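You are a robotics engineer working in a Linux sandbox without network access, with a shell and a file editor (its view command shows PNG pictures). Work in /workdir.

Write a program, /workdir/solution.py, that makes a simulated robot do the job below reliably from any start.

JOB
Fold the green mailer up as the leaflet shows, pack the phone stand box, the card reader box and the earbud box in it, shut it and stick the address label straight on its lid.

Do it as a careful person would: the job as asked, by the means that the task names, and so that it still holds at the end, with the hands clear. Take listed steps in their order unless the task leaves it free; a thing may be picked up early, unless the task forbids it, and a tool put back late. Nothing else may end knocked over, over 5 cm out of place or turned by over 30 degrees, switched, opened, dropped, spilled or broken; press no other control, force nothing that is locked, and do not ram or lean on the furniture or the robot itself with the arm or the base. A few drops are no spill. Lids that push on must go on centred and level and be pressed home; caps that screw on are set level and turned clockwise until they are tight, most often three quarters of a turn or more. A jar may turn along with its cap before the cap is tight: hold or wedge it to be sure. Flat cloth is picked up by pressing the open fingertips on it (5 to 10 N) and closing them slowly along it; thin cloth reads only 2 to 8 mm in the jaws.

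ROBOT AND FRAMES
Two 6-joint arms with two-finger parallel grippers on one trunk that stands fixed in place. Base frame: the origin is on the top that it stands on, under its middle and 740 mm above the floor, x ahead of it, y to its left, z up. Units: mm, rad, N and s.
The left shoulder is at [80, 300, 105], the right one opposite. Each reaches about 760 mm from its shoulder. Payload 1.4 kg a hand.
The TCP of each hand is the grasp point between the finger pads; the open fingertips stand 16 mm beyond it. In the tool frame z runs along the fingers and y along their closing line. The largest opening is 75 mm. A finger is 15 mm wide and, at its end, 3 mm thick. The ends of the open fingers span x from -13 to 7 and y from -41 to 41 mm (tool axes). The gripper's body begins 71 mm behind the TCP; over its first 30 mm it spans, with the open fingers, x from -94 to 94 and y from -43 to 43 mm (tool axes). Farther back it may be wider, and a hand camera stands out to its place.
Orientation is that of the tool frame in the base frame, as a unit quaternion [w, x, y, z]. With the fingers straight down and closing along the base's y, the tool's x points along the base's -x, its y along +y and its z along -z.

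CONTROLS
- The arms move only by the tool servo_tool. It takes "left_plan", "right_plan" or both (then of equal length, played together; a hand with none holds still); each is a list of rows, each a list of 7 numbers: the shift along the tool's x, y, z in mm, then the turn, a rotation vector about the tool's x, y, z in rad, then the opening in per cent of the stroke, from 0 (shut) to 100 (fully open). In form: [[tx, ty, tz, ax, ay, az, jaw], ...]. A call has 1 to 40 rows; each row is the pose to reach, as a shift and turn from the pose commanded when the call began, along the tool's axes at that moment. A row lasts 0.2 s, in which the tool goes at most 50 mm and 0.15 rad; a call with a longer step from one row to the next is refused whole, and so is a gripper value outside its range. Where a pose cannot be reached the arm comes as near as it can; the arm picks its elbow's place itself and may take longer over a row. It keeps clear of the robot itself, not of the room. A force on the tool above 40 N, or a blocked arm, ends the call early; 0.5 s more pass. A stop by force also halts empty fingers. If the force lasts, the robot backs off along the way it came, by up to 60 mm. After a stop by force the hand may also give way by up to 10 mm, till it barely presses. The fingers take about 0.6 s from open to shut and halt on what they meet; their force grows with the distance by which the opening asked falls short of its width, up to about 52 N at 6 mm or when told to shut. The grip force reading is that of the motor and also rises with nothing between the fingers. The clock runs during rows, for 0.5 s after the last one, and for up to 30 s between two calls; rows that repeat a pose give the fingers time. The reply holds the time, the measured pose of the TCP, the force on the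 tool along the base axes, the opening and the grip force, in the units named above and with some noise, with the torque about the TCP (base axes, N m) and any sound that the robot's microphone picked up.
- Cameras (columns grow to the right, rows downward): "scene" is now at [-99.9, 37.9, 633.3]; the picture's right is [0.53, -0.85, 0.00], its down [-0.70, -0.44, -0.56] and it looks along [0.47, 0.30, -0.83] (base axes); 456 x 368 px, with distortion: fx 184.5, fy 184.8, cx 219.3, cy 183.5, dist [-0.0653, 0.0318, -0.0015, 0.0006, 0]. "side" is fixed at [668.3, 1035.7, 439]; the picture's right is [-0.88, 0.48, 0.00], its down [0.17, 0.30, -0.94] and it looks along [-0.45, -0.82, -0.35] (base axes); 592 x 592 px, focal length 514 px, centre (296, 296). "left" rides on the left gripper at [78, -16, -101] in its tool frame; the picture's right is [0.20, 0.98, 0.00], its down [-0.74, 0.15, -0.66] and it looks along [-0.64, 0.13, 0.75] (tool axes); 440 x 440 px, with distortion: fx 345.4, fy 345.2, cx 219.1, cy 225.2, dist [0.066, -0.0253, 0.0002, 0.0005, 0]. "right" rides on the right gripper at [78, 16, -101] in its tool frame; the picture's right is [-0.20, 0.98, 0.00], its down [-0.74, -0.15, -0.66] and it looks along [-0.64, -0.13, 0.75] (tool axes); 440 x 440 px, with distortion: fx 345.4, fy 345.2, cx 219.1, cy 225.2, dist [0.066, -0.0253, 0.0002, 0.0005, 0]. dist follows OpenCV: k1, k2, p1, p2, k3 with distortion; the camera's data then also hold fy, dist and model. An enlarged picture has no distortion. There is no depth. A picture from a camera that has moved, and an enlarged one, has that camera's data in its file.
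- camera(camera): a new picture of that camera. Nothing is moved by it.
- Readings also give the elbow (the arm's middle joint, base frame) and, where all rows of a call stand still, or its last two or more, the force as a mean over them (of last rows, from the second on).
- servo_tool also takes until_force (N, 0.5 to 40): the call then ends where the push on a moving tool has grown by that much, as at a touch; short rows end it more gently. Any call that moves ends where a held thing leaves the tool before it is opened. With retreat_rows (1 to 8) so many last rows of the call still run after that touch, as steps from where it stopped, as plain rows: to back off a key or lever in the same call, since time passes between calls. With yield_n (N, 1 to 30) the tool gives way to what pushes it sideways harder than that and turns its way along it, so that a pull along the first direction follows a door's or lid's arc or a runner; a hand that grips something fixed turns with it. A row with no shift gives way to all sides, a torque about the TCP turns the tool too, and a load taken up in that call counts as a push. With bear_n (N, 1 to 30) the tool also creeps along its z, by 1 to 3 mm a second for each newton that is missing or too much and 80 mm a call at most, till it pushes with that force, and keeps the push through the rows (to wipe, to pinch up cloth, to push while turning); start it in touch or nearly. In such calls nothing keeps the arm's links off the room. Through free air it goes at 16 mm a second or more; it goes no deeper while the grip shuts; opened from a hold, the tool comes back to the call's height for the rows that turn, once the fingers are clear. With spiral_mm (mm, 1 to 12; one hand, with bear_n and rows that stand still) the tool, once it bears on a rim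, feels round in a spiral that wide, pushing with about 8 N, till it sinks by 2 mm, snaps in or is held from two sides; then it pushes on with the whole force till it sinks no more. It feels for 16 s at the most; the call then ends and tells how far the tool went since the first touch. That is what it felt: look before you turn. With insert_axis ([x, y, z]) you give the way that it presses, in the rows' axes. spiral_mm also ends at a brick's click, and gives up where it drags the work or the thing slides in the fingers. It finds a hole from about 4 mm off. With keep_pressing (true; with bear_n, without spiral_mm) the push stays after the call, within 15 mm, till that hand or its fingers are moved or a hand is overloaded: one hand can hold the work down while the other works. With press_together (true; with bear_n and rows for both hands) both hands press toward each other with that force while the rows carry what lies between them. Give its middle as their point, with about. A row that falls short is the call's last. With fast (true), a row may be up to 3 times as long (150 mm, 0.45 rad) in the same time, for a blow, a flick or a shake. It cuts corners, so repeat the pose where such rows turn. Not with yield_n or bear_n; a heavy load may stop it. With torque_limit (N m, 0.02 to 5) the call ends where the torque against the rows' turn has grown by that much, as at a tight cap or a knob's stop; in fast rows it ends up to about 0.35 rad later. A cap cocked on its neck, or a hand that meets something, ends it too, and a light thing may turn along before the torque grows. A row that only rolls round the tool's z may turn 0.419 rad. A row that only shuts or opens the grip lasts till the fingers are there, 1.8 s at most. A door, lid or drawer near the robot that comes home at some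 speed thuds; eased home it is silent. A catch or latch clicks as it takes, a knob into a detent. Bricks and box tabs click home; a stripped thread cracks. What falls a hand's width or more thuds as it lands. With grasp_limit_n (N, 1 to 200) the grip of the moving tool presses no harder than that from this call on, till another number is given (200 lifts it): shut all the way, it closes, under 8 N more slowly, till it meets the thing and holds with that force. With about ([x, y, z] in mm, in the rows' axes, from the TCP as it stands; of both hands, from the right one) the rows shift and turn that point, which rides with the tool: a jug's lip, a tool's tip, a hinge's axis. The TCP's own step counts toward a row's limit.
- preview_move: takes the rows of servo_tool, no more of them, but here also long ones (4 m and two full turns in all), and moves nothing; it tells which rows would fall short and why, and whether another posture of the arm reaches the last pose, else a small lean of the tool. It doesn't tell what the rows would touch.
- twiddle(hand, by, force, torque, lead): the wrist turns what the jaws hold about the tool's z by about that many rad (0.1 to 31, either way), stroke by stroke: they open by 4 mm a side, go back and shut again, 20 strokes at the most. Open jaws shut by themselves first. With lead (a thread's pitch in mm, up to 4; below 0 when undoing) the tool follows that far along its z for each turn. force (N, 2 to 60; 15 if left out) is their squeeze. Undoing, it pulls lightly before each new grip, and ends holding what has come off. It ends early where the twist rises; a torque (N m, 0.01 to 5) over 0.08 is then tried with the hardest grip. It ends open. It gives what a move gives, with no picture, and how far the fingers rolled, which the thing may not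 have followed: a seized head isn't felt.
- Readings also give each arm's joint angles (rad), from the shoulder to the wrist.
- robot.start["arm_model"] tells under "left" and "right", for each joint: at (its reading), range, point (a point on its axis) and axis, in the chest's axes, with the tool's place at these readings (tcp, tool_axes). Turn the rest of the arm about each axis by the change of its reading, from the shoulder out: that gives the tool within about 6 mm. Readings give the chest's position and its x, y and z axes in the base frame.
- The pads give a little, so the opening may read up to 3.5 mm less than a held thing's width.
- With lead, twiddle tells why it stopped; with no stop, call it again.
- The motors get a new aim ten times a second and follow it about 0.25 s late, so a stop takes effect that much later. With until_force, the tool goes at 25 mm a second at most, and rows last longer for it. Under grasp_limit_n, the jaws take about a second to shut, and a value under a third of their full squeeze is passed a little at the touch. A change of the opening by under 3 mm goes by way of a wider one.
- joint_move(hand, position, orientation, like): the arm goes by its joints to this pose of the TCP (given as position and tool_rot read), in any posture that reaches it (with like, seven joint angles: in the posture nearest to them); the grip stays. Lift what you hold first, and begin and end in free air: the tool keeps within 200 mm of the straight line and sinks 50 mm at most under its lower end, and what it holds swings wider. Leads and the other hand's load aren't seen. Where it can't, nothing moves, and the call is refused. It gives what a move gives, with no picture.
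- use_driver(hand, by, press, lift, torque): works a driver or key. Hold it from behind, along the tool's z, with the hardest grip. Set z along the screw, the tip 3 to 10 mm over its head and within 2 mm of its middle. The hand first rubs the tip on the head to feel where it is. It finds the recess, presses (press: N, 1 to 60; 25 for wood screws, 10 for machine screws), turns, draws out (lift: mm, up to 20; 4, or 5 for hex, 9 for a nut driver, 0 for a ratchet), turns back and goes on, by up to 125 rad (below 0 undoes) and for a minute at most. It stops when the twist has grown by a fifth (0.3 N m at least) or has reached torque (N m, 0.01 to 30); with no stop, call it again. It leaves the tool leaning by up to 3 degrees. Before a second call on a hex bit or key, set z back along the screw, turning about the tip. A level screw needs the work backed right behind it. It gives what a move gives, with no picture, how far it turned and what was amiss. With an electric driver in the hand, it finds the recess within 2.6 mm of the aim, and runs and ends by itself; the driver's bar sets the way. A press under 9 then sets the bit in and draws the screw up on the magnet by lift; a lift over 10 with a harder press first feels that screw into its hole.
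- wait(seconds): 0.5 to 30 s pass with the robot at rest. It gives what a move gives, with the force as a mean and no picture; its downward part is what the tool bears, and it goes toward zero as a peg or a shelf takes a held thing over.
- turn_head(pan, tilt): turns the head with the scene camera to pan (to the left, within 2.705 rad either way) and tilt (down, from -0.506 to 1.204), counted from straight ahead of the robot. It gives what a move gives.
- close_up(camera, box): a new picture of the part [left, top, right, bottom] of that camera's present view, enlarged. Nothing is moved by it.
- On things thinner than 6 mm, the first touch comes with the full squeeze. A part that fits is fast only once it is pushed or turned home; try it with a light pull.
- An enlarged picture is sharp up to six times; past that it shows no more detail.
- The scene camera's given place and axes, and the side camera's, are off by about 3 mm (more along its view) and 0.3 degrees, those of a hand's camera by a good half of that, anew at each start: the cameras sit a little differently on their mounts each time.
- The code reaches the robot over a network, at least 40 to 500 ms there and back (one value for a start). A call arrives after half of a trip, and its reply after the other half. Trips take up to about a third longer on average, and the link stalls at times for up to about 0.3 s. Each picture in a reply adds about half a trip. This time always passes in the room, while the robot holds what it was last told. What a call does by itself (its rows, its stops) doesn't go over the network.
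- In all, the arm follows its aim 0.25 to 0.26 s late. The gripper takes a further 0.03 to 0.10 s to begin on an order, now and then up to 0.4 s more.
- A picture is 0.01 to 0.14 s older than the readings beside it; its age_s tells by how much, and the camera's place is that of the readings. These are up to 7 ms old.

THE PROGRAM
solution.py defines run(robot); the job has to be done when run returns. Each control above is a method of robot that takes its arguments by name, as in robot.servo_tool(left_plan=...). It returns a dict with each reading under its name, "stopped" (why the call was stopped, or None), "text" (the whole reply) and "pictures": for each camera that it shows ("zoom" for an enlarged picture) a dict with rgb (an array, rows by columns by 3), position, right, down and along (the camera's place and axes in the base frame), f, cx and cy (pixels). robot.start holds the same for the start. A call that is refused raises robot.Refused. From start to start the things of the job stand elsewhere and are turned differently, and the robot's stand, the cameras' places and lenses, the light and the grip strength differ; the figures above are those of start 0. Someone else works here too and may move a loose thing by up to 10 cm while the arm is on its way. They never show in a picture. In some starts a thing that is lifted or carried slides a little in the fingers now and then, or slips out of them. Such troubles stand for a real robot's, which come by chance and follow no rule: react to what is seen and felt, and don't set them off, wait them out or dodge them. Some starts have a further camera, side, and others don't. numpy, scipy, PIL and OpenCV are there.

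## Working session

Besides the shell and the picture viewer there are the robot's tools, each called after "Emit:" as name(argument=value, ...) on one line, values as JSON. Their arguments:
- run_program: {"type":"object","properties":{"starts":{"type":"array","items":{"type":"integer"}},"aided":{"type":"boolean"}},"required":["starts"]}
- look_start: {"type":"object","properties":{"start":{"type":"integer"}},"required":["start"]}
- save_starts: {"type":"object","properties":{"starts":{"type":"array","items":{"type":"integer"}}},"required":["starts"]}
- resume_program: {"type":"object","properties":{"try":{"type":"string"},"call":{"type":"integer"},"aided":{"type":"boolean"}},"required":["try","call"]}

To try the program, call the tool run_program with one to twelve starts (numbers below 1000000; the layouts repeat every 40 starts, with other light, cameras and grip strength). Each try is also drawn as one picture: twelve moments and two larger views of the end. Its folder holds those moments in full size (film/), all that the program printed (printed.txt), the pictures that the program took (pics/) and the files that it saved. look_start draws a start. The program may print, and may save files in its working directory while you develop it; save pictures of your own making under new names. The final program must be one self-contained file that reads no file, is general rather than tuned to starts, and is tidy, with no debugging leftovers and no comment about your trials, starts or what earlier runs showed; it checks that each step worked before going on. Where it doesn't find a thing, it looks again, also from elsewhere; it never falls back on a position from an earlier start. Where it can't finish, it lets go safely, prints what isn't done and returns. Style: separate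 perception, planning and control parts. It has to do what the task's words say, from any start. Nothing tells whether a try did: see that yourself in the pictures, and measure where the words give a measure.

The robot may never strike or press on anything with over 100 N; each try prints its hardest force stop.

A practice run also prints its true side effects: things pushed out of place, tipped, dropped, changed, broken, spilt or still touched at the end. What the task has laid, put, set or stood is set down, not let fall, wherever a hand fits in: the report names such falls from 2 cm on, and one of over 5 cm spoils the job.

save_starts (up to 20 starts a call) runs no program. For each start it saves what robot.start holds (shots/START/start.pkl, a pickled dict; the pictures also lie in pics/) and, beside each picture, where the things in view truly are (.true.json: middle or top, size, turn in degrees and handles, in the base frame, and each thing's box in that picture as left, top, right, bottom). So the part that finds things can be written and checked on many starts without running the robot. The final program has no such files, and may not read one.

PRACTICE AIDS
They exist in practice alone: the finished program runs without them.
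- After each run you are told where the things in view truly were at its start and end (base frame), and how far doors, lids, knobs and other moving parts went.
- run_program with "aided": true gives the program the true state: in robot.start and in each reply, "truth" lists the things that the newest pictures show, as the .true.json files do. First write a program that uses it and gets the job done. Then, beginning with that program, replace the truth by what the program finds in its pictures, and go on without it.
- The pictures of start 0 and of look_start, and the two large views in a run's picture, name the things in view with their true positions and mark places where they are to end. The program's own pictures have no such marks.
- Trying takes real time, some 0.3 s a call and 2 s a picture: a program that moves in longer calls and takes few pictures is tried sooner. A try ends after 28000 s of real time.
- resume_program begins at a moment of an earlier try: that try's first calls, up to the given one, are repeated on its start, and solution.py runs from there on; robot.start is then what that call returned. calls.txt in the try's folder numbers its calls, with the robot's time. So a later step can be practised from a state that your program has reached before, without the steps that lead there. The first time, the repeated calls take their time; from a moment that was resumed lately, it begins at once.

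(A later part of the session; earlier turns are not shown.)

```bash
cd /workdir; cat dev/v.sh; sh dev/v.sh 088 98 100 108 109 85 104
```

```text
#!/bin/sh
# short view: v.sh run starts...
r=$1; shift; for s in "$@"; do python3 - <<P
import re
o='== $s '; last=''
for l in open('/workdir/runs/${r}_start$s/log.txt'):
    m=re.match(r'DONE (.*?) call (\d+) t=(\d+) cpu=(\d+) \[ *(-?\d+)\. +(-?\d+)\.\] (\S+)',l)
    if m: o+='%s@%s '%(m[1].replace('turn_ear_','').replace('ront ear','e').replace('ack ear','e').replace('_side_','').replace('turn_wing_','').replace('lift_','l').replace('stand_','s')[:9],m[2]); last='t=%s cpu=%s'%(m[3],m[4])
    elif re.match(r'[a-z_]+: ',l): o+='[%s] '%l.split(': ',1)[1].strip()[:55]
    elif re.match(r'MISS|  STOP|  IN |   REGAIN|\w+Error',l) and 'left the tool' not in l: o+='{%s} '%l.strip()[:110]
print(o,last)
P
done
== 98 survey@51 {STOP stopped in row 28 (left hand): the force on the tool passed its limit} [the front panel did not stay folded] lfront@103 [the phone stand box is not where it was] settle_in@190 linner-@209 linner+@225 sfront@240 lback@258 sback@290 fe-@315 [the back ear- panel did not stay folded] be-@371 fe+@408 be+@431 raise-@472 {MISS {'front ear+': '80>66'}} lock-@540 [the outer+ panel did not stay folded] raise+@645 lock+@700 wing+@734 wing-@760 {IN phone [ 7  2 12] y0 t0;} pack_phon@792 [the card reader box is not where it was] [the card reader box is not where it was] [the card reader box is not where it was] [the card reader box is not where it was] [left hand out of reach, approached as far as the arm ca] [the card reader box is not where it was] [the card reader box is not where it was] {IN phone [ 7  1 12] y0 t0;}  t=1666 cpu=74
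== 100 survey@47 {STOP stopped in row 14 (left hand): the force on the tool passed its limit} [the front panel did not stay folded] lfront@93 settle_in@173 linner-@190 linner+@209 sfront@224 lback@242 {MISS {'back ear+': '0>-17'}} sback@287 {MISS {'back ear+': '0>-17'}} fe-@311 [the back ear- panel did not stay folded] be-@377 fe+@403 be+@426 raise-@470 {MISS {'wing-': '40>-1'}} lock-@535 {MISS {'wing-': '39>-1'}} [the outer+ panel did not stay folded] {MISS {'tuck': '20>1', 'wing-': '40>-1'}} {MISS {'wing-': '40>-1'}} [the outer+ panel did not stay folded] {MISS {'tuck': '18>1'}} [left hand out of reach, approached as far as the arm ca] {MISS {'tuck': '16>1'}} raise+@690 lock+@736 wing+@761 wing-@790 [the phone stand box slipped from the hand] {IN phone [ 2  8 12] y1 t0;} pack_phon@841 {IN phone [ 2  8 12] y1 t0; card  [ 0  9 29] y0 t0;} pack_card@862 {IN phone [ 2  8 12] y1 t0; card  [ 0  9 29] y0 t0; earbu [ 8  0 47] y2 t0;} pack_earb@883 {MISS {'tuck': '54>0'}} crease_tu@906 [the mailer is not seen as it should be] [left hand out of reach, approached as far as the arm ca] {REGAIN left [19.83  0.05]} {TimeoutError: cap}  t=2078 cpu=86
== 108 survey@51 lfront@77 settle_in@147 linner-@163 linner+@180 sfront@195 lback@222 [right hand out of reach, approached as far as the arm c] [the back panel is not seen] sback@314 fe-@339 [the back ear- panel is not seen] {MISS {'tuck': '117>0'}} be-@391 [the front ear+ panel did not stay folded] {MISS {'tuck': '-26>0'}} fe+@455 be+@479 raise-@508 lock-@568 raise+@599 lock+@655 wing+@703 wing-@727 [no way to do it was found] [no way to do it was found] [no way to do it was found] [no way to do it was found] [no way to do it was found] [no way to do it was found] [no way to do it was found]  t=1492 cpu=104
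== 109 survey@51 [the front panel did not stay folded] lfront@105 settle_in@184 linner-@201 linner+@219 sfront@234 lback@252 [right hand out of reach, approached as far as the arm c] [right hand out of reach, approached as far as the arm c] [right hand out of reach, approached as far as the arm c] [there is no free way for the hands] [right hand out of reach, approached as far as the arm c] [there is no free way for the hands] [there is no free way for the hands]  t=543 cpu=19
== 85 survey@41 [the front panel did not stay folded] [the front panel did not stay folded] lfront@121 settle_in@122 linner-@191 linner+@223 sfront@238 [no way to do it was found] {MISS {'back': '46>2'}} [the back panel is not seen] lback@301 [the mailer is not seen as it should be] [the mailer is not seen as it should be] {MISS {'back': '57>2'}} [the mailer is not seen as it should be] [the mailer is not found] {MISS {'back': '65>3'}} [the mailer is not seen as it should be] [the mailer is not seen as it should be] [the mailer is not seen as it should be]  t=642 cpu=62
== 104 survey@47 lfront@76 settle_in@153 linner-@172 linner+@192 sfront@207 lback@225 sback@258 [the mailer is not seen as it should be] fe-@297 be-@322 {MISS {'front ear+': '82>62'}} fe+@361 {MISS {'front ear+': '82>62'}} be+@383 {MISS {'front ear+': '82>62'}} {MISS {'front ear+': '82>62'}} raise-@431 {MISS {'front ear+': '82>63'}} {MISS {'front ear+': '82>63'}} {MISS {'front ear+': '82>62'}} lock-@490 {MISS {'front ear+': '82>62'}} [the outer+ panel did not stay folded] raise+@591 lock+@641 wing+@676 wing-@701 [right hand out of reach, approached as far as the arm c] {IN phone [ 6 -4 12] y0 t0;} pack_phon@745 {IN phone [ 6 -4 12] y0 t0; card  [ 5 -4 29] y0 t0;} pack_card@791 {IN phone [ 6 -4 12] y0 t0; card  [ 5 -4 29] y0 t0; earbu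 [ 5 -2 47] y0 t0;} pack_earb@812 crease_tu@831 [the lid did not stay shut] [the lid did not stay shut] [the lid did not stay shut] [the lid did not stay shut] [the lid did not stay shut] [the lid did not stay shut] {TimeoutError: cap}  t=1624 cpu=92
```

```bash
cd /workdir; sh dev/v.sh 088 95 97 101 105 116 91; cat dev/p6_work.py
```

```text
== 95 survey@49 lfront@77 [the earbud box is not where it was] [the earbud box slipped from the hand] settle_in@169 linner-@188 linner+@205 sfront@220 lback@238 [right hand out of reach, approached as far as the arm c] [there is no free way for the hands] sback@317 [the front ear- panel did not stay folded] fe-@368 be-@392 {MISS {'front': '92>77', 'front ear+': '85>52'}} fe+@425 be+@447 raise-@477 lock-@534 raise+@599 lock+@661 wing+@686 wing-@710 {IN phone [ 6  3 12] y0 t0;} pack_phon@731 {IN phone [ 6  3 12] y0 t0; card  [10  5 29] y1 t0;} pack_card@752 {IN phone [ 6  3 12] y0 t0; card  [10  5 29] y1 t0; earbu [ 8  1 47] y0 t0;} pack_earb@772 crease_tu@792 {REGAIN right [22.48  0.13]} [right hand out of reach, approached as far as the arm c] [right hand out of reach, approached as far as the arm c] [right hand out of reach, approached as far as the arm c] {STOP stopped in row 2 (right hand): the force on the tool passed its limit} [stopped in row 2 (right hand): the force on the tool pa] {IN phone [ 7  2 12] y0 t0; card  [11  4 29] y0 t0; earbu [ 9  2 47] y1 t0;} {IN phone [ 7  2 12] y0 t0; card  [11  4 29] y0 t0; earbu [ 9  2 47] y1 t0;} shut_lid@868 {IN phone [ 8  3 12] y1 t0; card  [12  4 29] y1 t0; earbu [10  2 47] y1 t0; addre [ 0 12 66] y1 t2;} stick_lab@917 {IN phone [ 8  3 12] y1 t0; card  [12  4 29] y1 t0; earbu [10  2 47] y1 t0; addre [ 0 12 66] y1 t2;} sclear@920  t=2017 cpu=85
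== 97 survey@47 [the front panel did not stay folded] lfront@98 [the earbud box is not where it was] settle_in@208 linner-@225 linner+@244 sfront@259 lback@289 [left hand out of reach, approached as far as the arm ca] {MISS {'back ear+': '0>-14'}} sback@345 {MISS {'back ear+': '0>-14'}} fe-@367 be-@413 [the front ear+ panel did not stay folded] fe+@462 be+@485 raise-@513 lock-@573 raise+@639 lock+@687 wing+@712 wing-@736 {IN phone [ 7  2 12] y0 t0;} pack_phon@775 {IN phone [ 7  2 12] y0 t0; card  [ 6  0 29] y1 t0;} pack_card@795 {IN phone [ 7  2 12] y0 t0; card  [ 6  0 29] y0 t0; earbu [ 9 -2 47] y0 t0;} pack_earb@817 crease_tu@837 {IN phone [ 8  2 12] y0 t0; card  [ 6  0 29] y0 t0; earbu [ 7 -3 47] y2 t0;} {IN phone [ 8  2 12] y0 t0; card  [ 6  0 29] y0 t0; earbu [ 7 -3 47] y2 t0;} shut_lid@894 {IN phone [ 7  2 12] y0 t0; card  [ 6  0 29] y0 t0; earbu [ 7 -3 47] y2 t0; addre [-1 21 66] y2 t2;} stick_lab@946 {IN phone [ 7  2 12] y0 t0; card  [ 6  0 29] y0 t0; earbu [ 7 -3 47] y2 t0; addre [-1 21 66] y2 t2;} sclear@949  t=2089 cpu=89
== 101 survey@48 [the front panel did not stay folded] {STOP stopped in row 7 (left hand): the force on the tool passed its limit a} {STOP stopped in row 5 (left hand): the force on the tool passed its limit a} lfront@98 [the front wall was not gripped] [the front wall was not gripped] {REGAIN right [25.7   0.01]} {MISS {'front': '52>32'}} [the front wall was not gripped] {MISS {'front': '51>34'}} {STOP stopped in row 2 (right hand): the force on the tool passed its limit} {MISS {'front': '53>37'}} settle_in@268 linner-@287 linner+@306 sfront@321 lback@340 [right hand out of reach, approached as far as the arm c] sback@384 fe-@408 be-@431 fe+@464 [the back ear+ panel did not stay folded] be+@511 raise-@541 [right hand out of reach, approached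 as far as the arm c] {MISS {'front ear+': '81>66'}} lock-@645 raise+@708 lock+@754 wing+@777 [right hand out of reach, approached as far as the arm c] wing-@809 [the phone stand box is not where it was] {IN phone [ 5  5 12] y0 t0;} pack_phon@867 {IN phone [ 5  5 12] y0 t0; card  [ 6  3 29] y0 t0;} pack_card@887 {IN phone [ 5  5 12] y0 t0; card  [ 6  3 29] y0 t0; earbu [ 9  1 47] y0 t0;} pack_earb@909 crease_tu@930 {IN phone [ 5  4 12] y0 t0; card  [ 2 -2 29] y0 t0; earbu [ 4 -4 47] y-1 t0;} {IN phone [ 5  4 12] y0 t0; card  [ 2 -2 29] y0 t0; earbu [ 4 -4 47] y-1 t0;} shut_lid@989 {STOP stopped in row 10 (left hand): the force on the tool passed its limit} [stopped in row 10 (left hand): the force on the tool pa] {IN phone [ 5  4 12] y0 t0; card  [ 2 -2 29] y1 t0; earbu [ 4 -4 47] y-1 t0; addre [-1 18 66] y0 t2;} stick_lab@1066 {IN phone [ 5  4 12] y0 t0; card  [ 2 -2 29] y1 t0; earbu [ 4 -4 47] y-1 t0; addre [-1 18 66] y0 t2;} sclear@1069  t=2130 cpu=107
== 105 survey@52 lfront@80 settle_in@146 linner-@165 linner+@184 sfront@199 lback@217 [there is no free way for the hands] sback@266 fe-@292 be-@326 fe+@357 be+@381 raise-@409 lock-@470 [the outer+ panel did not stay folded] raise+@552 lock+@611 {MISS {'inner-': '4>88'}} {MISS {'inner-': '4>88'}} wing+@663 {MISS {'inner-': '6>89', 'wing-': '95>23'}} [the wing- panel is not seen] wing-@731 {IN phone [ 9 -1 12] y0 t0;} pack_phon@762 {IN phone [ 8 -1 12] y0 t0; card  [ 8  1 29] y0 t0;} pack_card@791 {IN phone [ 9 -1 12] y-1 t0; card  [ 8  1 29] y0 t0; earbu [12 -3 47] y0 t0;} pack_earb@825 {MISS {'inner-': '5>89'}} crease_tu@858 {IN phone [11 -1 12] y0 t0; card  [10  1 29] y1 t0; earbu [11 -2 47] y3 t0;} {IN phone [11 -1 12] y0 t0; card  [10  1 29] y1 t0; earbu [11 -2 47] y3 t0;} shut_lid@896 {MISS {'inner-': '5>89'}} {IN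 phone [12 -2 12] y0 t0; card  [ 9  0 29] y1 t0; earbu [10 -3 47] y3 t0; addre [ 2 18 66] y0 t2;} stick_lab@945 {IN phone [12 -2 12] y0 t0; card  [ 9  0 29] y1 t0; earbu [10 -3 47] y3 t0; addre [ 2 18 66] y0 t2;} sclear@949  t=2160 cpu=137
== 116 survey@47 lfront@72 settle_in@85 linner-@104 linner+@134 sfront@149 [the mailer did not follow] lback@345 sback@389 fe-@427 be-@450 fe+@471 be+@494 raise-@524 lock-@596 raise+@656 lock+@699 wing+@734 [right hand out of reach, approached as far as the arm c] [the wing- panel did not stay folded] wing-@807 {IN phone [ 4  0 12] y0 t0;} pack_phon@828 {IN phone [ 4  0 12] y0 t0; card  [ 4  0 29] y0 t0;} pack_card@850 {IN phone [ 4  0 12] y0 t0; card  [ 4  0 29] y0 t0; earbu [ 7  0 47] y1 t0;} pack_earb@870 crease_tu@901 {IN phone [ 7  1 12] y1 t0; card  [ 9  0 29] y1 t0; earbu [12 -1 47] y-1 t0;} {IN phone [ 7  1 12] y1 t0; card  [ 9  0 29] y1 t0; earbu [12 -1 47] y-1 t0;} shut_lid@957 {IN phone [ 7  1 12] y1 t0; card  [ 8 -1 29] y0 t0; earbu [12 -2 47] y-1 t0; addre [-4 10 66] y6 t2;} stick_lab@1002 {IN phone [ 7  1 12] y1 t0; card  [ 8 -1 29] y0 t0; earbu [12 -2 47] y-1 t0; addre [-4 10 66] y6 t2;} sclear@1005  t=2062 cpu=161
== 91 survey@47 [no way to do it was found] lfront@109 settle_in@110 linner-@129 linner+@193 [the card reader box is not where it was] sfront@297 lback@324 sback@357 fe-@394 {MISS {'back ear-': '80>52'}} [the back ear- panel is not seen] {MISS {'tuck': '15>-1'}} be-@463 [the mailer is not seen as it should be] fe+@512 be+@544 [the outer- panel did not stay folded] raise-@605 lock-@656 raise+@703 [no way to do it was found] [no way to do it was found] lock+@777 wing+@813 wing-@864 {IN phone [ 7  2 12] y0 t0;} pack_phon@885 {IN phone [ 7  2 12] y0 t0; card  [ 7  0 29] y0 t0;} pack_card@905 {IN phone [ 6  2 12] y0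 t0; card  [ 6  1 29] y0 t0; earbu [ 5  2 47] y-1 t0;} pack_earb@925 crease_tu@972 {IN phone [ 7  2 12] y0 t0; card  [ 6  2 29] y0 t0; earbu [ 4  2 47] y-1 t0;} {IN phone [ 7  2 12] y0 t0; card  [ 6  2 29] y0 t0; earbu [ 4  2 47] y-1 t0;} shut_lid@1027 {TimeoutError: cap}  t=2237 cpu=201


# ----------------------------------------------------------------------------
# Control, part 2: carrying out plans
# ----------------------------------------------------------------------------

SQUEEZE = 13
PALM = (7, 0, -71)


class Hands:
    """Takes the hands through free air and along the stations of a plan."""

    def __init__(self, arms, eyes):
        self.arms, self.eyes = arms, eyes
        self.room = Room({hand: arms[hand].kin for hand in HANDS}, np.eye(4), {})
        self.angles = {}
        self.rng = np.random.default_rng(0)
        self.holder = self.carrier = self.holding = None
        self.peeled = None  # the plan for the label while that is in a hand
        self.failures = 0  # of the step at hand

    def refresh(self):
        self.room.place, self.room.things, self.angles = self.eyes.place, self.eyes.solids(), self.eyes.angles

    def expect(self, *args, **more):
        self.eyes.expect(*args, **more)
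        self.refresh()

    def glance(self, hand):
        """Lines a hand up with the mailer by its own camera, and by the head's if that shows too little."""
        was, seen = self.room.place, self.eyes.track(self.eyes.hand_view(hand))
        if not seen or self.eyes.belief.met.sum() < 45:
            seen = self.eyes.track(self.eyes.head_view(apply(was, (-50, 0, 40)), 230)) or seen
        self.refresh()
        if not seen:
            raise Trouble("the mailer is not seen as it should be")
        distance, turn = gap(was, self.room.place)
        if distance + 150 * turn > 25:
            raise Trouble("the mailer has moved")

    def balls(self, hand):
        arm = self.arms[hand]
        return coarse(arm_balls(arm.kin, arm.true_q, arm.opening))

    def check(self, why):
        if why:
            raise Trouble(why)

    def way(self, hand, start, goal, openings, solids, balls, load=None):
        """Rows that lead through free air from some true joint angles to others, slowly at the end; or None."""
        kin = self.arms[hand].kin
        way = route(kin, start, goal, openings, solids, balls, self.rng, self.room.caution, load)
        if way:
            before, jaw = way[-2][0] if len(way) > 1 else start, way[-1][1]
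            length = max(gap(kin.forward(before), kin.forward(goal))[0], 50)
            way[-1:] = [(goal + (before - goal) * short / length, jaw) for short in (34, 20, 10, 4, 0)]
        return way and [(stop - kin.departure(stop - kin.errors[:6]), np.zeros(6), jaw if load is None else 0) for stop, jaw in way]

    def travel(self, *orders):
        if not self.try_travel(*orders):
            raise Trouble("there is no free way for the hands")

    def try_travel(self, *orders):
        """Takes the first of some orders for which the ways are free, if any; each is a list of hand, true joint angles and opening."""
        solids = self.room.solids(self.angles)
        for legs in orders:
            now, ways = {hand: (self.arms[hand].true_q, self.arms[hand].opening) for hand in HANDS}, []
            for hand, q, opening in legs:
                balls = coarse(arm_balls(self.arms[other(hand)].kin, *now[other(hand)]))
                ways.append({hand: self.way(hand, now[hand][0], q, (now[hand][1], opening), solids, [balls])})
                now[hand] = q, opening
                if not ways[-1][hand]:
                    self.room.barred.append((hand, q))
                    break
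            else:
                for way in ways:
                    self.pass_along(way, grasp_limit_n=200)
                return True
        return False

    def pass_along(self, way, **options):
        """Runs a way through free air, and sees that the hand ends where it leads."""
        why = self.arms.play(way, **options)
        self.room.barred += [(hand, self.arms[hand].true_q) for hand in way if why and "force" in why]
        self.check(why)
        for hand, rows in way.items():
            if self.arms[hand].regain():
                self.check(self.arms.play({hand: rows[-1:] * 2}))

    def leg(self, hand, station):
        return hand, self.arms[hand].kin.solve(self.room.place @ station.pose)[0], station.opening

    def legs_aside(self, hand, balls):
        """The leg that takes a hand clear of some balls, if it is not."""
        arm = self.arms[hand]
        if ball_clearance(arm_balls(arm.kin, arm.true_q[None], arm.opening), balls)[0] > 25:
            return []
        q = np.column_stack([*grid(np.linspace(-1.6, 0.6, 12), (-0.2, 0.1, 0.4), (0.9, 1.3), (0.6, 1.1), [np.pi / 2], [0.0])])
        centres = arm_balls(arm.kin, q, arm.opening)
        free = np.minimum(clearance(centres, self.room.solids(self.angles)) * 3 - 35, robot_clearance(arm.kin, centres, [*balls, self.balls(other(hand))]))
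        return [(hand, q[np.argmin(np.abs(q - arm.true_q) @ [3, 1, 1, 1, 1, 1] - free)], arm.jaw)]

    def make_way(self, hand, balls):
        self.travel(self.legs_aside(hand, balls))

    def passage(self, leg):
        """The balls that an arm passes through on the straight way to a leg's end, with room to spare."""
        arm = self.arms[leg[0]]
        return coarse(arm_balls(arm.kin, np.linspace(arm.true_q, leg[1], 6), arm.opening)) + [0, 0, 0, 15]

    def prepare(self, plan, force=PRESS):
        """Brings the hands to the start of a plan, the holder pressing."""
        work, idle = self.leg(plan.hand, plan.stations[0]), other(plan.hand)
        if plan.holder:
            hold = self.leg(idle, plan.holder[-1])
            self.travel(self.legs_aside(plan.hand, [self.passage(hold)]) + [hold, work], self.legs_aside(idle, [self.passage(work)]) + [work, hold])
            self.glance(idle)
            self.hold(idle, plan.holder, force)
        else:
            moving = [card_balls(s.place, s.angles) for s in plan.stations if s.place is not None]
            self.travel(self.legs_aside(idle, [self.passage(work), self.room.sweep(plan.hand, plan.stations), *moving]) + [work])

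    def goal(self, station, force=NO_FORCE, opening=None):
        return Goal(self.room.place_at(station) @ station.pose, station.opening if opening is None else opening, force, station.spot)

    def hold(self, hand, stations, force=PRESS):
        """Presses the mailer down, backs it or takes it by an ear."""
        if stations[-2].tag == "stop":
            self.step(hand, [self.goal(stations[-2])], step=6)
            force = 0.0
        elif stations[-2].tag == "astride":
            self.take_hold(hand, stations[-2], stations[-3], "ear")
            self.carrier, force = None, 0.0
        else:
            self.press(hand, self.room.place @ stations[-2].pose, force)
        self.holder, self.holding = hand, force
        self.trace(hand, stations[0], 0, 0)

    def let_go(self):
        hand, self.holder = self.holder, None
        if hand and self.arms[hand].opening > 0.8:
            self.arms.move({hand: [Goal(), Goal(opening=30), Goal(self.arms[hand].aim @ shift(-45 * EZ))]}, step=15)
        elif hand:
            self.arms.move({hand: [Goal(force=-EZ * self.holding / 3), Goal(shift(14 * EZ) @ self.arms[hand].aim)]}, step=15)

    def take_hold(self, hand, astride, grip, what):
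        """Goes astride a panel and shuts the fingers on it."""
        self.follow(hand, [astride])
        self.carrier = hand
        self.step(hand, [self.goal(grip, opening=8), self.goal(grip, opening=0)], step=2, hold=3, grasp_limit_n=200)
        if self.arms[hand].opening > 5:
            self.step(hand, [Goal(opening=0)], hold=3)
        self.trace(hand, grip, 0, 0)
        if not 0.8 < self.arms[hand].opening < 8:
            raise Trouble(f"the {what} was not gripped")

    def come_free(self):
        """After trouble: lets go of the mailer where it is and draws the hands back along their fingers."""
        self.let_go()
        hand, self.carrier = self.carrier, None
        if hand:
            self.arms.move({hand: [Goal(opening=45)]}, hold=3, grasp_limit_n=200)
< truncated lines 170-307 >
...r by its front wall."""
        self.take_wall(plan)
        try:
            self.carry(plan.hand, plan.stations[3:-2])
        except Trouble:
            self.expect(place=self.arms[plan.hand].pose @ inv(plan.stations[2].pose), slip=12)
            raise
        self.arms.settle([plan.hand], tolerance=2)
        self.free_wall(plan, *plan.stations[-3:])
        self.expect({"front": min(self.angles["front"] + 9, 90)}, 7, plan.stations[-1].place, slip=4)

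    def bend_front(self, plan, seconds):
        """Folds the front wall far over in the fingers and holds it so, that it may stay upright."""
        self.take_wall(plan)
        over, hand = plan.stations[3:-2], plan.hand
        self.carry(hand, over[:-1])
        self.arms.settle([hand], tries=2)
        self.arms.wait(seconds)
        self.trace(hand, over[-2], 0, 0)
        self.carry(hand, over[-2::-1] + over[-1:])
        self.free_wall(plan, *plan.stations[-3:])
        self.expect({"front": 90, "front ear+": -18, "front ear-": -18}, 8, slip=4)

    def crease_back(self, plan, seconds):
        """Lifts the floor by the front wall while the other hand pins the back wall to the table."""
        hand, place = plan.hand, self.room.place
        self.take_wall(plan)
        self.room.place, self.angles = place, plan.stations[2].angles
        self.travel([self.leg(other(hand), plan.holder[-1])])
        self.hold(other(hand), plan.holder)
        up, down = ([s for s in plan.stations if s.tag == tag] for tag in ("up", "down"))
        self.carry(hand, up)
        self.arms.wait(seconds)
        self.trace(hand, up[-1], 0, 0)
        self.carry(hand, down[:1])
        self.let_go()
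        self.room.place, self.angles = down[0].place, down[0].angles
        self.make_way(other(hand), [self.room.sweep(hand, down), *[card_balls(s.place, s.angles) for s in down]])
        self.room.place = place
        self.carry(hand, down[1:])
        self.free_wall(plan, *plan.stations[-3:])
        self.expect({"back": down[0].angles["back"]}, 10, slip=6)

    def pinch(self, plan, name, wanted):
        """Pinches a flap up, again and again till it should rest at the angle wanted."""
        hand, arm = plan.hand, self.arms[plan.hand]
        self.prepare(plan)
        _, near, _, down, *lift = plan.stations
        self.follow(hand, [near])
        first, length = -1 if lift[-1].pose[2, 1] > 0 else 1, FLAPS[name][0]
        axis, most = self.room.place[:3, :3] @ PANELS[name].axis, np.degrees(gap(down.pose, lift[-1].pose)[1])
        nudge = (0, 3, 5, -2)[self.failures % 4] * outward(name)
        T, corners = self.room.place @ shift(nudge) @ down.pose, tip_corners(down.opening, first)
        inner = corners[apply(T, corners)[:, 2] < apply(T, corners)[:, 2].min() + 1].mean(0)
        middle = inner * [1, 0, 1]
        seated = self.press(hand, turn_about(apply(T, inner), -axis * CARD / down.opening) @ T, PRESS, middle)
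        seated = turn_about(apply(seated, middle), axis * (rotvec(arm.pose[:3, :3] @ seated[:3, :3].T) @ axis)) @ seated
        rest, held = self.angles.get(name, 0) + self.angles.get("top" + name[-1], 0), True
        pivot = by_crease = apply(seated, inner)

        def rolled(angle, width, opening=None, share=1.0, press=PRESS):
            """The hand rolled about the inner fingertip, which bears that share more of the push than the outer one."""
            spot = inner + first * (width - down.opening) / 2 * EY
            T = turn_about(pivot, axis * np.radians(angle)) @ seated
            return Goal(shift(pivot - apply(T, spot)) @ T, opening, -press * EZ, middle + (spot - middle) * share)

        def holds(goals, squeeze, **options):
            why = self.arms.move({hand: goals}, turn=0.1, grasp_limit_n=squeeze, **options)
            if why: print("   ", why[:90])
            self.trace(hand, down, 0, np.degrees(rotvec(arm.pose[:3, :3] @ seated[:3, :3].T) @ axis))
            return not why and arm.opening > (42 if rest < 10 else 8)

        for _ in range(4):
            reach, flat, roll = length * np.cos(np.radians(rest)), rest < 10, 3
            held = holds([rolled(3 * t, reach + 3, 0, t) for t in [0, 0, 0, *np.linspace(0, 1, 28 if flat else 6)]], 7)
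            if held and flat:
                held = holds([rolled(a, arm.opening, share=t) for a, t in ((1.5, 0.5), (0, 0), (-1, -0.3))], 7, hold=3)
                pivot = pivot * EZ + apply(arm.pose, inner + first * (arm.opening + 2 - down.opening) / 2 * EY) * [1, 1, 0]
                held = held and holds([rolled(a, arm.opening + 2, share=t) for a, t in ((-1, -0.3), (-1, -0.3), (0, 0.3), (1, 1))], SQUEEZE)
            if held:
                roll = most
                held = holds([rolled(a, arm.opening + 2) for a in np.linspace(4, most, 13)], SQUEEZE if flat else 11, hold=6)
            if held:
                rest = max(rest, rest_after(most - 10 + np.degrees(np.arccos(min((arm.opening + 5.5) / length, 1)))))
            self.arms.move({hand: [rolled(roll, FULL, FULL, press=PRESS / 2), rolled(3, FULL, press=0)]}, step=6, turn=0.1, grasp_limit_n=200)
            if not held or rest >= wanted:
                break
            pivot = by_crease - 2 * self.room.place[:3, :3] @ outward(name)
            self.step(hand, [Goal(shift(5 * EZ) @ arm.aim), Goal(shift(5 * EZ) @ rolled(3, FULL).pose), rolled(0, FULL, share=0, press=0)])
        self.step(hand, [Goal(shift(-65 * arm.aim[:3, 2]) @ arm.aim)], step=12)
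        self.expect({name: rest}, 8 if held else 30, slip=4)

    def fold(self, plan, seconds, name, rest):
        """Pushes a panel along a plan, holds it there for a while, and eases it back to where it rests."""
        self.prepare(plan)
        effort, lag = self.follow(plan.hand, plan.stations[1:])
        if seconds:
            self.arms.wait(seconds)
        self.trace(plan.hand, plan.stations[-1], effort, lag)
        pushes = [s for s in plan.stations if s.push is not None][::-1]
        last = next((s for s in pushes if s.angles[name] < rest - 5), pushes[-1])
        back = pushes[1:pushes.index(last) + 1]
        R = self.room.place[:3, :3]
        goals = [self.goal(s, R @ s.push * effort * 0.7 * max(0, s.angles[name] - rest) / (pushes[0].angles[name] - rest)) for s in back]
        self.step(plan.hand, goals + [Goal(shift(-8 * R @ last.push) @ self.room.place @ last.pose)], step=14)
        self.let_go()
        self.expect({name: rest}, 10, slip=4)

    def lean_lid(self, plan):
        hand, stations = plan.hand, plan.stations
        self.prepare(plan)
        self.follow(hand, stations)
        self.arms.wait(4)
        self.trace(hand, stations[-1], 0, 0)
        self.step(hand, [self.goal(station) for station in stations[-2::-1]], step=10)
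        self.let_go()
        self.expect({"lid": -9}, 8, slip=4)

    def bend_tuck(self, plan, seconds):
        """Creases the tuck flap in the fingers."""
        hand, (above, astride, grip, *bending, loose, off) = plan.hand, plan.stations
        self.prepare(plan, 15)
        self.glance(hand)
        self.take_hold(hand, astride, grip, "tuck flap")
        self.carry(hand, bending[:4])
        self.arms.wait(seconds)
        self.carry(hand, bending[4:])
        self.step(hand, [self.goal(loose)], hold=1)
        self.step(hand, [self.goal(off)])
        self.carrier = None
        self.let_go()
        self.expect({name: off.angles.get(name, 0) for name in ("lid", "tuck")}, 8, slip=4)

    def tuck_in(self, plan, seconds):
        """Shuts the lid with the tuck flap inside the front wall, and holds it shut for a while."""
        hand, (near, *led, shut, off) = plan.hand, plan.stations
        self.prepare(plan)
        self.follow(hand, [near])
        for station in led:
            force = -EZ * np.interp(station.angles["lid"], (0, 12, 42, 71), (2, 5, 4, 1))
            self.step(hand, [self.goal(station, force)], step=8, turn=0.08)
            if station is led[4]:
                self.arms.wait(seconds)
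            self.trace(hand, station, 0, 0)
        self.step(hand, [self.goal(shut), self.goal(shut, -4 * EZ), self.goal(shut, -12 * EZ)], step=6, hold=2)
        self.arms.wait(seconds)
        self.trace(hand, shut, 0, 0)
        self.step(hand, [self.goal(shut), self.goal(off)], step=8)
        if self.holder:
            self.holder = None
            self.step(other(hand), [self.goal(plan.holder[-1])], step=9)
        self.expect({name: SHUT[name] for name in ("back", "lid", "tuck")}, 5, slip=6 if plan.holder else 15)

    def take_label(self, plan):
        """Peels the label off the feeder."""
        hand, arm, source = plan.hand, self.arms[plan.hand], self.room.place @ label_source(self.room)
        self.prepare(Plan(0, hand, plan.stations))
        self.eyes.fit(self.eyes.hand_view(hand), "label")
        self.refresh()
        for station in plan.stations[:5]:
            station.pose = label_source(self.room) @ inv(source) @ self.room.place @ station.pose
        above, under, take, peeling, peeled = plan.stations[:5]
        self.step(hand, [self.goal(above)])
        self.arms.settle([hand])
        self.step(hand, [self.goal(under)], step=10)
        self.arms.settle([hand])
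        self.step(hand, [self.goal(take, opening=16), self.goal(take)], step=3, hold=3, grasp_limit_n=200)
        self.trace(hand, take, 0, 0)
        self.step(hand, [self.goal(peeling)], step=3, hold=2)
        self.trace(hand, peeling, 0, 0)
        if apply(arm.aim, (0, 0, TIP))[2] - arm.tip[2] > 10:
            self.step(hand, [self.goal(take), self.goal(under), self.goal(above)], step=5)
            raise Trouble("the label did not come off")
        self.step(hand, [self.goal(peeled)], step=8)
        self.trace(hand, peeled, 0, 0)
        self.peeled = plan

    def lay_label(self, plan):
        """Lays the label on the lid, and draws the finger from under it while the other hand holds it down."""
        hand, arm, (over, *laying, loose, drawn, off) = plan.hand, self.arms[plan.hand], plan.stations[5:]
        leg = self.leg(hand, over)
        load = apply(inv(plan.stations[2].pose) @ label_source(self.room), [(x, y, z) for x, y in rectangle(110, 102) for z in (0, -50)])
        self.make_way(other(hand), [self.room.sweep(hand, [over, *laying]), self.passage(leg) + [0, 0, 0, 50]])
        way = self.way(hand, arm.true_q, leg[1], (0, 0), self.room.solids(self.angles), [self.balls(other(hand))], load)
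        if not way:
            raise Trouble("there is no free way for the label")
        self.check(self.arms.play({hand: way}))
        self.step(hand, [self.goal(laying[0])])
        self.arms.settle([hand])
        self.trace(hand, over, 0, 0)
        self.peeled, self.carrier = None, hand
        for station in laying[1:]:
            self.step(hand, [self.goal(station)], step=5)
            self.trace(hand, station, 0, 0)
        self.travel([self.leg(other(hand), plan.holder[-1])])
        self.hold(other(hand), plan.holder, 10)
        for station in (loose, drawn, off):
            self.step(hand, [self.goal(station)], step=5)
            self.trace(hand, station, 0, 0)
        self.carrier = None
        self.let_go()

    def dab(self, plan):
        """Presses down at one station after the other."""
        hand, (above, *spots) = plan.hand, plan.stations
        self.prepare(plan)
        self.glance(hand)
        place = self.press(hand, self.room.place @ spots[0].pose, 16) @ inv(spots[0].pose)
        goals = [Goal(shift(10 * EZ) @ place @ spots[0].pose)]
        for T in (place @ spot.pose for spot in spots[1:]):
            goals += [Goal(shift(10 * EZ) @ T), Goal(shift(4 * EZ) @ T), Goal(T), *[Goal(T, force=-14 * EZ)] * 4, Goal(T), Goal(shift(10 * EZ) @ T)]
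        self.step(hand, goals + [Goal(shift(50 * EZ) @ T)], step=12)

    def seat_tabs(self, hand, T):
        """Presses a rolled wall down with the palm. The fingers hold it shut as lightly as they can, since their friction stalls it."""
        arm, clicks = self.arms[hand], self.arms.clicks

        def clicked(effort, opening, squeeze=200, hold=7):
            self.try_step(hand, [Goal(T, opening, -effort * EZ, PALM)], step=3, hold=hold, grasp_limit_n=squeeze)
            self.trace(hand, Station((inv(self.room.place) @ T)[None], 0, {}, tag="squeeze"), effort, squeeze)
            return self.arms.clicks > clicks

        def shut_home(squeeze):
            """Tabs that drag on the floor need more squeeze to get over their slots."""
            return any(arm.opening > 10.2 and clicked(0, 0, squeeze + more) for more in (0, 2, 4, 7, 11))

        for force, squeeze in ((28, 5), (31, 4), (31, 5), (32, 4), (33, 6), (33, 4)):
            effort = 14.0
            if clicked(effort, 17, hold=1):
                return True
            for count in range(8):
                if clicked(effort, 0, squeeze) or (count == 0 and shut_home(squeeze)):
                    return True
                if count == 1:
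                    self.let_go()
                elif arm.force[2] > force - 2 and count > 1:
                    break
                effort += np.clip(1.5 * (force - arm.force[2]), 4, 12)
            if clicked(effort + 3, 0, squeeze - 1, 25) or clicked(effort + 3, 20):
                return True
        return False

    def roll(self, plan, tag):
        """Rolls an inner wall over and down. Tells whether its tabs clicked."""
        hand, (*rolling, squeeze, loose, off) = plan.hand, plan.stations
        self.prepare(plan)
        past_wing = 88 if self.angles["top" + tag] + self.angles["inner" + tag] > SOFT else 75
        raised = next(i for i, station in enumerate(rolling) if i > 1 and station.angles["outer" + tag] > past_wing) + 1
        self.follow(hand, rolling[:raised], 5)
        if not self.holding:
            down = plan.holder[0]
            self.holding = down.press
            self.check(self.arms.move({self.holder: [self.goal(down, -share * down.press * EZ, 0) for share in (0.5, 1)]}, step=5, turn=0.06, hold=2))
            self.trace(self.holder, down, 0, 0)
        self.follow(hand, rolling[raised:], 12)
        self.step(hand, [self.goal(squeeze), Goal(opening=0)], step=4, hold=3, grasp_limit_n=14)
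        self.trace(hand, squeeze, 0, 0)
        doubled = 4 < self.arms[hand].opening < 22 and gap(self.arms[hand].pose, self.goal(squeeze).pose)[0] < 25
        locked = doubled and self.seat_tabs(hand, shift(-12 * EZ) @ self.goal(squeeze).pose)
        self.step(hand, [Goal(opening=loose.opening), self.goal(loose)], hold=1, grasp_limit_n=200)
        self.step(hand, [self.goal(off)])
        self.let_go()
        shape = side_at(self.angles, tag, *((90, 180) if locked else (60, 100)))
        self.expect({name: angle for name, angle in shape.items() if name[-1] == tag and "wing" not in name}, 2 if locked else 25, slip=6)
        self.expect({name: max(self.angles[name], 84 if locked else 70) for name in ("front", "back")}, 4 if locked else 10)
        return locked
```

```bash
cd /workdir; cat dev/p3_ctl.py; awk '/DONE pack_phone/{f=1} f' runs/088_start98/log.txt | grep -v "^   see" | cut -c1-170 | head -40
```

```text
# ----------------------------------------------------------------------------
# Control, part 1: moving the arms
# ----------------------------------------------------------------------------

LAG = np.array([0.7, 3.0, 1.5, 10, 9.5, 8]) * 1e-3  # by how much friction keeps each turning joint behind its aim
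NO_FORCE = np.zeros(3)


class Trouble(Exception):
    """A step did not work."""


def read_pose(reply, hand):
    w, x, y, z = reply[hand + "_tool_rot"]
    return pose(Rotation.from_quat([x, y, z, w]).as_matrix(), reply[hand + "_position"])


class Goal:
    """A true tool pose, a jaw opening, and the force that a spot of the tool is to exert there. None keeps what was."""

    def __init__(self, pose=None, opening=None, force=NO_FORCE, spot=(0, 0, TIP)):
        self.pose, self.opening, self.force, self.spot = pose, opening, force, spot


class Arm:
    """What is known of one arm: its readings, and the aim that it was last given."""

    def __init__(self, hand, start):
        self.hand = hand
        self.kin = Kinematics(start["arm_model"][hand], np.array(start["chest position"]))
        self.heading = np.zeros(6)
        self.q = self.kin.rest.copy()
        self.read(start)
        self.aim_here()
        self.jaw = min(self.opening, FULL)
        self.mount = inv(self.read_pose) @ View(start["pictures"][hand]).pose

    def read(self, reply):
        q = np.array(reply[self.hand + "_joint angles"])[JOINTS]
        self.heading = np.clip(self.heading + (q - self.q) / 0.004, -1, 1)
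        self.q, self.read_pose = q, read_pose(reply, self.hand)
        self.opening = reply[self.hand + "_gripper_width"]
        self.grip = reply[self.hand + "_finger_force"]
        self.force = np.array(reply[self.hand + "_force"])

    def aim_here(self):
        self.q_aim, self.sent = self.q.copy(), self.read_pose
        self.trim, self.drive, self.give = np.zeros((3, 6))

    def regain(self):
        """In free air: where the tool rests far from its aim, the robot's own aim is not the one on record."""
        meant = self.kin.as_read(self.q_aim)
        if np.dot(gap(meant, self.read_pose), (1, 100)) > 22:
            print("   REGAIN", self.hand, np.round(gap(meant, self.read_pose), 3))
            self.sent = self.read_pose @ inv(meant) @ self.sent
            return True
        return False

    @property
    def true_q(self):
        return self.q + self.kin.departure(self.q, self.heading)

    @property
    def pose(self):
        """Where the tool truly is."""
        return self.kin.forward(self.true_q)

    @property
    def aim(self):
        return self.kin.true_pose(self.q_aim)

    @property
    def tip(self):
        return apply(self.pose, (0, 0, TIP))

    def camera(self, q, heading, errors):
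        """Where the hand's camera is at some readings, if the arm errs so."""
        tool = self.kin.frame_for(errors) @ self.kin.as_read(q + self.kin.departure(q, heading, errors))
        return tool @ self.mount @ pose(rot(errors[27:30]), errors[24:27])

    def softness(self, spot):
        """The matrix that turns a force at a spot of the tool into the mm that it gives."""
        levers = self.kin.levers(self.q, spot)
        return levers.T @ (levers / STIFFNESS[:, None]) / 1000


class Arms:
    """Moves both arms along paths of true tool poses."""

    def __init__(self, robot):
        self.robot = robot
        self.arm = {hand: Arm(hand, robot.start) for hand in HANDS}
        self.reply, self.clicks = robot.start, 0

    def __getitem__(self, hand):
        return self.arm[hand]

    def take(self, reply):
        self.reply = reply
        self.clicks += "click" in reply.get("text", "")
        if "left_position" in reply:
            for arm in self.arm.values():
                arm.read(reply)
        return reply

    def wait(self, seconds):
        self.take(self.robot.wait(seconds=seconds))

    def move(self, paths, step=30.0, turn=0.12, hold=0, **options):
        """Runs paths {hand: [Goal, ...]} side by side in straight pieces. Returns None, or why the move ended early."""
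        stops = {}
        for hand, path in paths.items():
            arm = self.arm[hand]
            stops[hand] = [(arm.aim, arm.give, arm.jaw)]
            for goal in path:
                T, _, jaw = stops[hand][-1]
                T = T if goal.pose is None else goal.pose
                give = arm.kin.yielding(arm.kin.inverse(T), goal.force, goal.spot)
                stops[hand].append((T, give, jaw if goal.opening is None else goal.opening))
        rows = {hand: [] for hand in paths}
        for i in range(1, max(len(s) for s in stops.values())):
            ends = {hand: (s[min(i, len(s)) - 1], s[min(i, len(s) - 1)]) for hand, s in stops.items()}
            gaps = [gap(a[0], b[0]) for a, b in ends.values()]
            count = max(1, *(int(np.ceil(max(d / step, a / turn) - 1e-3)) for d, a in gaps))
            for hand, (a, b) in ends.items():
                for t in np.arange(1, count + 1) / count:
                    q = self.arm[hand].kin.inverse(blend(a[0], b[0], t))
                    rows[hand].append((q, a[1] + (b[1] - a[1]) * t, a[2] + (b[2] - a[2]) * t))
        return self.play({hand: r + r[-1:] * hold for hand, r in rows.items()}, **options)

    def play(self, rows, holding=False, **options):
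        """Runs rows {hand: [(joint readings, the joints' give, opening), ...]} of equal length.

        Where a thing leaves the fingers, they go on unless they are to keep holding it."""
        for _ in range(1000):
            rows = self.within_limits(rows)
            why = self.send({hand: each[:40] for hand, each in rows.items()}, **options)
            done = 40
            if why:
                if "left the tool" not in why or (holding and min(self.arm[hand].opening for hand in rows) < 0.8):
                    return why
                done = int(re.search(r"row (\d+)", why)[1])
                for hand, each in rows.items():
                    self.arm[hand].jaw = each[min(done, len(each)) - 1][2]
                done = max(min(done, len(each) - 1), 1)
            rows = {hand: each[done:] for hand, each in rows.items()}
            if not any(rows.values()):
                break
        return None

    def send(self, rows, **options):
        plans, last = {}, {}
        for hand, each in rows.items():
            arm, plans[hand + "_plan"] = self.arm[hand], []
            for q, give, jaw in each:
                arm.drive = np.clip(arm.drive + (q - arm.q_aim) / 0.003, -1, 1)
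                arm.trim = arm.trim * np.exp(-np.abs(q - arm.q_aim).max())
                arm.q_aim, arm.give, arm.jaw = q, give, jaw
                last[hand] = arm.kin.as_read(np.clip(q + give + arm.trim + LAG * arm.drive, arm.kin.low + 0.025, arm.kin.high - 0.025))
                D = inv(arm.sent) @ last[hand]
                plans[hand + "_plan"].append([*map(float, D[:3, 3]), *map(float, rotvec(D[:3, :3])), float(np.clip(100 * jaw / FULL, 0, 100))])
        try:
            reply = self.take(self.robot.servo_tool(**plans, **options))
        except self.robot.Refused as refusal:
            for arm in self.arm.values():
                sent = arm.sent
                arm.aim_here()
                arm.sent = sent
            return str(refusal)
        short = [line for line in reply["text"].splitlines() if "out of reach" in line or "short by" in line]
        for hand, arm in self.arm.items():
            arm.sent = last.get(hand, arm.sent)
            if reply["stopped"] or any(line.startswith(hand) for line in short):
                arm.aim_here()
        return reply["stopped"] or (short[0] if short else None)

    def within_limits(self, rows):
        """The same rows, with more put in wherever a step would be too long."""
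        def fill(a, b):
            share = 0
            for hand in rows:
                ends = np.array([a[hand][0] + a[hand][1], b[hand][0] + b[hand][1]])
                distance, angle = gap(*self.arm[hand].kin.forward(ends))
                share = max(share, distance / 38, angle / 0.105, np.abs(ends[0] - ends[1]).max() / 0.2)
            if share <= 1:
                return [b]
            count = int(np.ceil(share))
            parts = [{h: tuple(u + (v - u) * i / count for u, v in zip(a[h], b[h])) for h in rows} for i in range(count + 1)]
            return [row for pair in zip(parts, parts[1:]) for row in fill(*pair)]

        done = [{hand: (self.arm[hand].q_aim, self.arm[hand].give, self.arm[hand].jaw) for hand in rows}]
        for row in zip(*rows.values()):
            done += fill(done[-1], dict(zip(rows, row)))
        return {hand: [row[hand] for row in done[1:]] for hand in rows}

    def settle(self, hands, tries=3, tolerance=0.8):
        """Trims the aims in free air until the tools stand where they are wanted."""
        for _ in range(tries):
            off = [self.arm[h] for h in hands if np.linalg.norm(self.arm[h].tip - apply(self.arm[h].aim, (0, 0, TIP))) > tolerance]
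            if not off:
                break
            for arm in off:
                arm.trim = np.clip(arm.trim + 0.7 * (arm.q_aim - arm.q), -0.03, 0.03)
            self.play({arm.hand: [(arm.q_aim, arm.give, arm.jaw)] * 2 for arm in off})
DONE pack_phone stand call 792 t=1666 cpu=74 [278.  -2.] 140 front=91 back=85 lid=-2 tuck=2 fe+=90 be+=90 outer+=89 top+=88 inner+=92 wing+=95 fe-=92 be-=90 outer-=91 top
  astride [68 -1 28] e [ 6 -1  0] f0 l0.0 w30.2 g0 [-1 -1  2] M[ 1 -1] y-0 t0 top+=84 inner+=96
  grip [64  0 25] e [ 3  0 -3] f0 l0.0 w2.0 g59 [-1  1  1] M[ 1 -1] y1 t0 top+=84 inner+=96
  slide [13 57 25] e [-49  57  -3] f0 l0.0 w2.0 g59 [ 6 -2  0] M[-1 -1] y-10 t0 top+=84 inner+=96
PLAN left 0.2 b139 d72 -> b90 d72 
pack: the card reader box is not where it was
  at call 808
   card reader box believed [ 69. 570.   0.] true (array([ 69., 572.,   9.]), 0.0, 0)
PLAN left 0.2 b140 d72 -> b90 d72 
pack: the card reader box is not where it was
  at call 824
   card reader box believed [ 69. 570.   0.] true (array([ 69., 572.,   9.]), 0.0, 0)
  astride [61 -2 25] e [-1 -2 -3] f0 l0.0 w29.7 g0 [-1  0  1] M[ 0 -2] y1 t0 top+=84 inner+=96 top-=86
  grip [61  0 23] e [ 0  0 -5] f0 l0.0 w2.0 g59 [0 3 3] M[-2 -1] y1 t0 top+=84 inner+=96 top-=86
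  slide [ 8  0 23] e [-54   0  -5] f0 l0.0 w2.0 g58 [ 0  1 -2] M[-40 -38] y40 t0 top+=84 inner+=96 top-=86
PLAN left 0.2 b100 d72 -> b90 d72 
pack: the card reader box is not where it was
  at call 858
   card reader box believed [ 69. 570.   0.] true (array([ 69., 572.,   9.]), 0.0, 0)
PLAN left 0.2 b99 d72 -> b90 d72 
pack: the card reader box is not where it was
  at call 874
   card reader box believed [ 69. 570.   0.] true (array([ 69., 572.,   9.]), 0.0, 0)
pack: left hand out of reach, approached as far as the arm can: row 31 (row 31: joint 4 at its end (1 is at the shoulder); short by 7.0 mm and 0.035 rad)
  at call 891
   card reader box believed [ 69. 570.   0.] true (array([ 69., 572.,   9.]), 0.0, 0)
PLAN left 0.2 b100 d72 -> b90 d72 
pack: the card reader box is not where it was
  at call 909
   card reader box believed [ 69. 570.   0.] true (array([ 69., 572.,   9.]), 0.0, 0)
PLAN left 0.2 b99 d72 -> b90 d72 
pack: the card reader box is not where it was
  at call 927
  TRUE front=90 fe+=90 outer+=90 top+=84 inner+=96 wing+=95 wing-=98
  IN phone [ 7  1 12] y0 t0;
Traceback (most recent call last):
  File "solution.py", line 3649, in main
    for f,*a in steps: c.do(f.__name__+''.join('_'+x.replace(' box','') for x in a if isinstance(x,str)),f,*a,tries=7)
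                       ~~~~^^^^^^^^^^^^^^^^^^^^^^^^^^^^^^^^^^^^^^^^^^^^^^^^^^^^^^^^^^^^^^^^^^^^^^^^^^^^^^^^^^^^^^^^^^^
  File "solution.py", line 3578, in do
```

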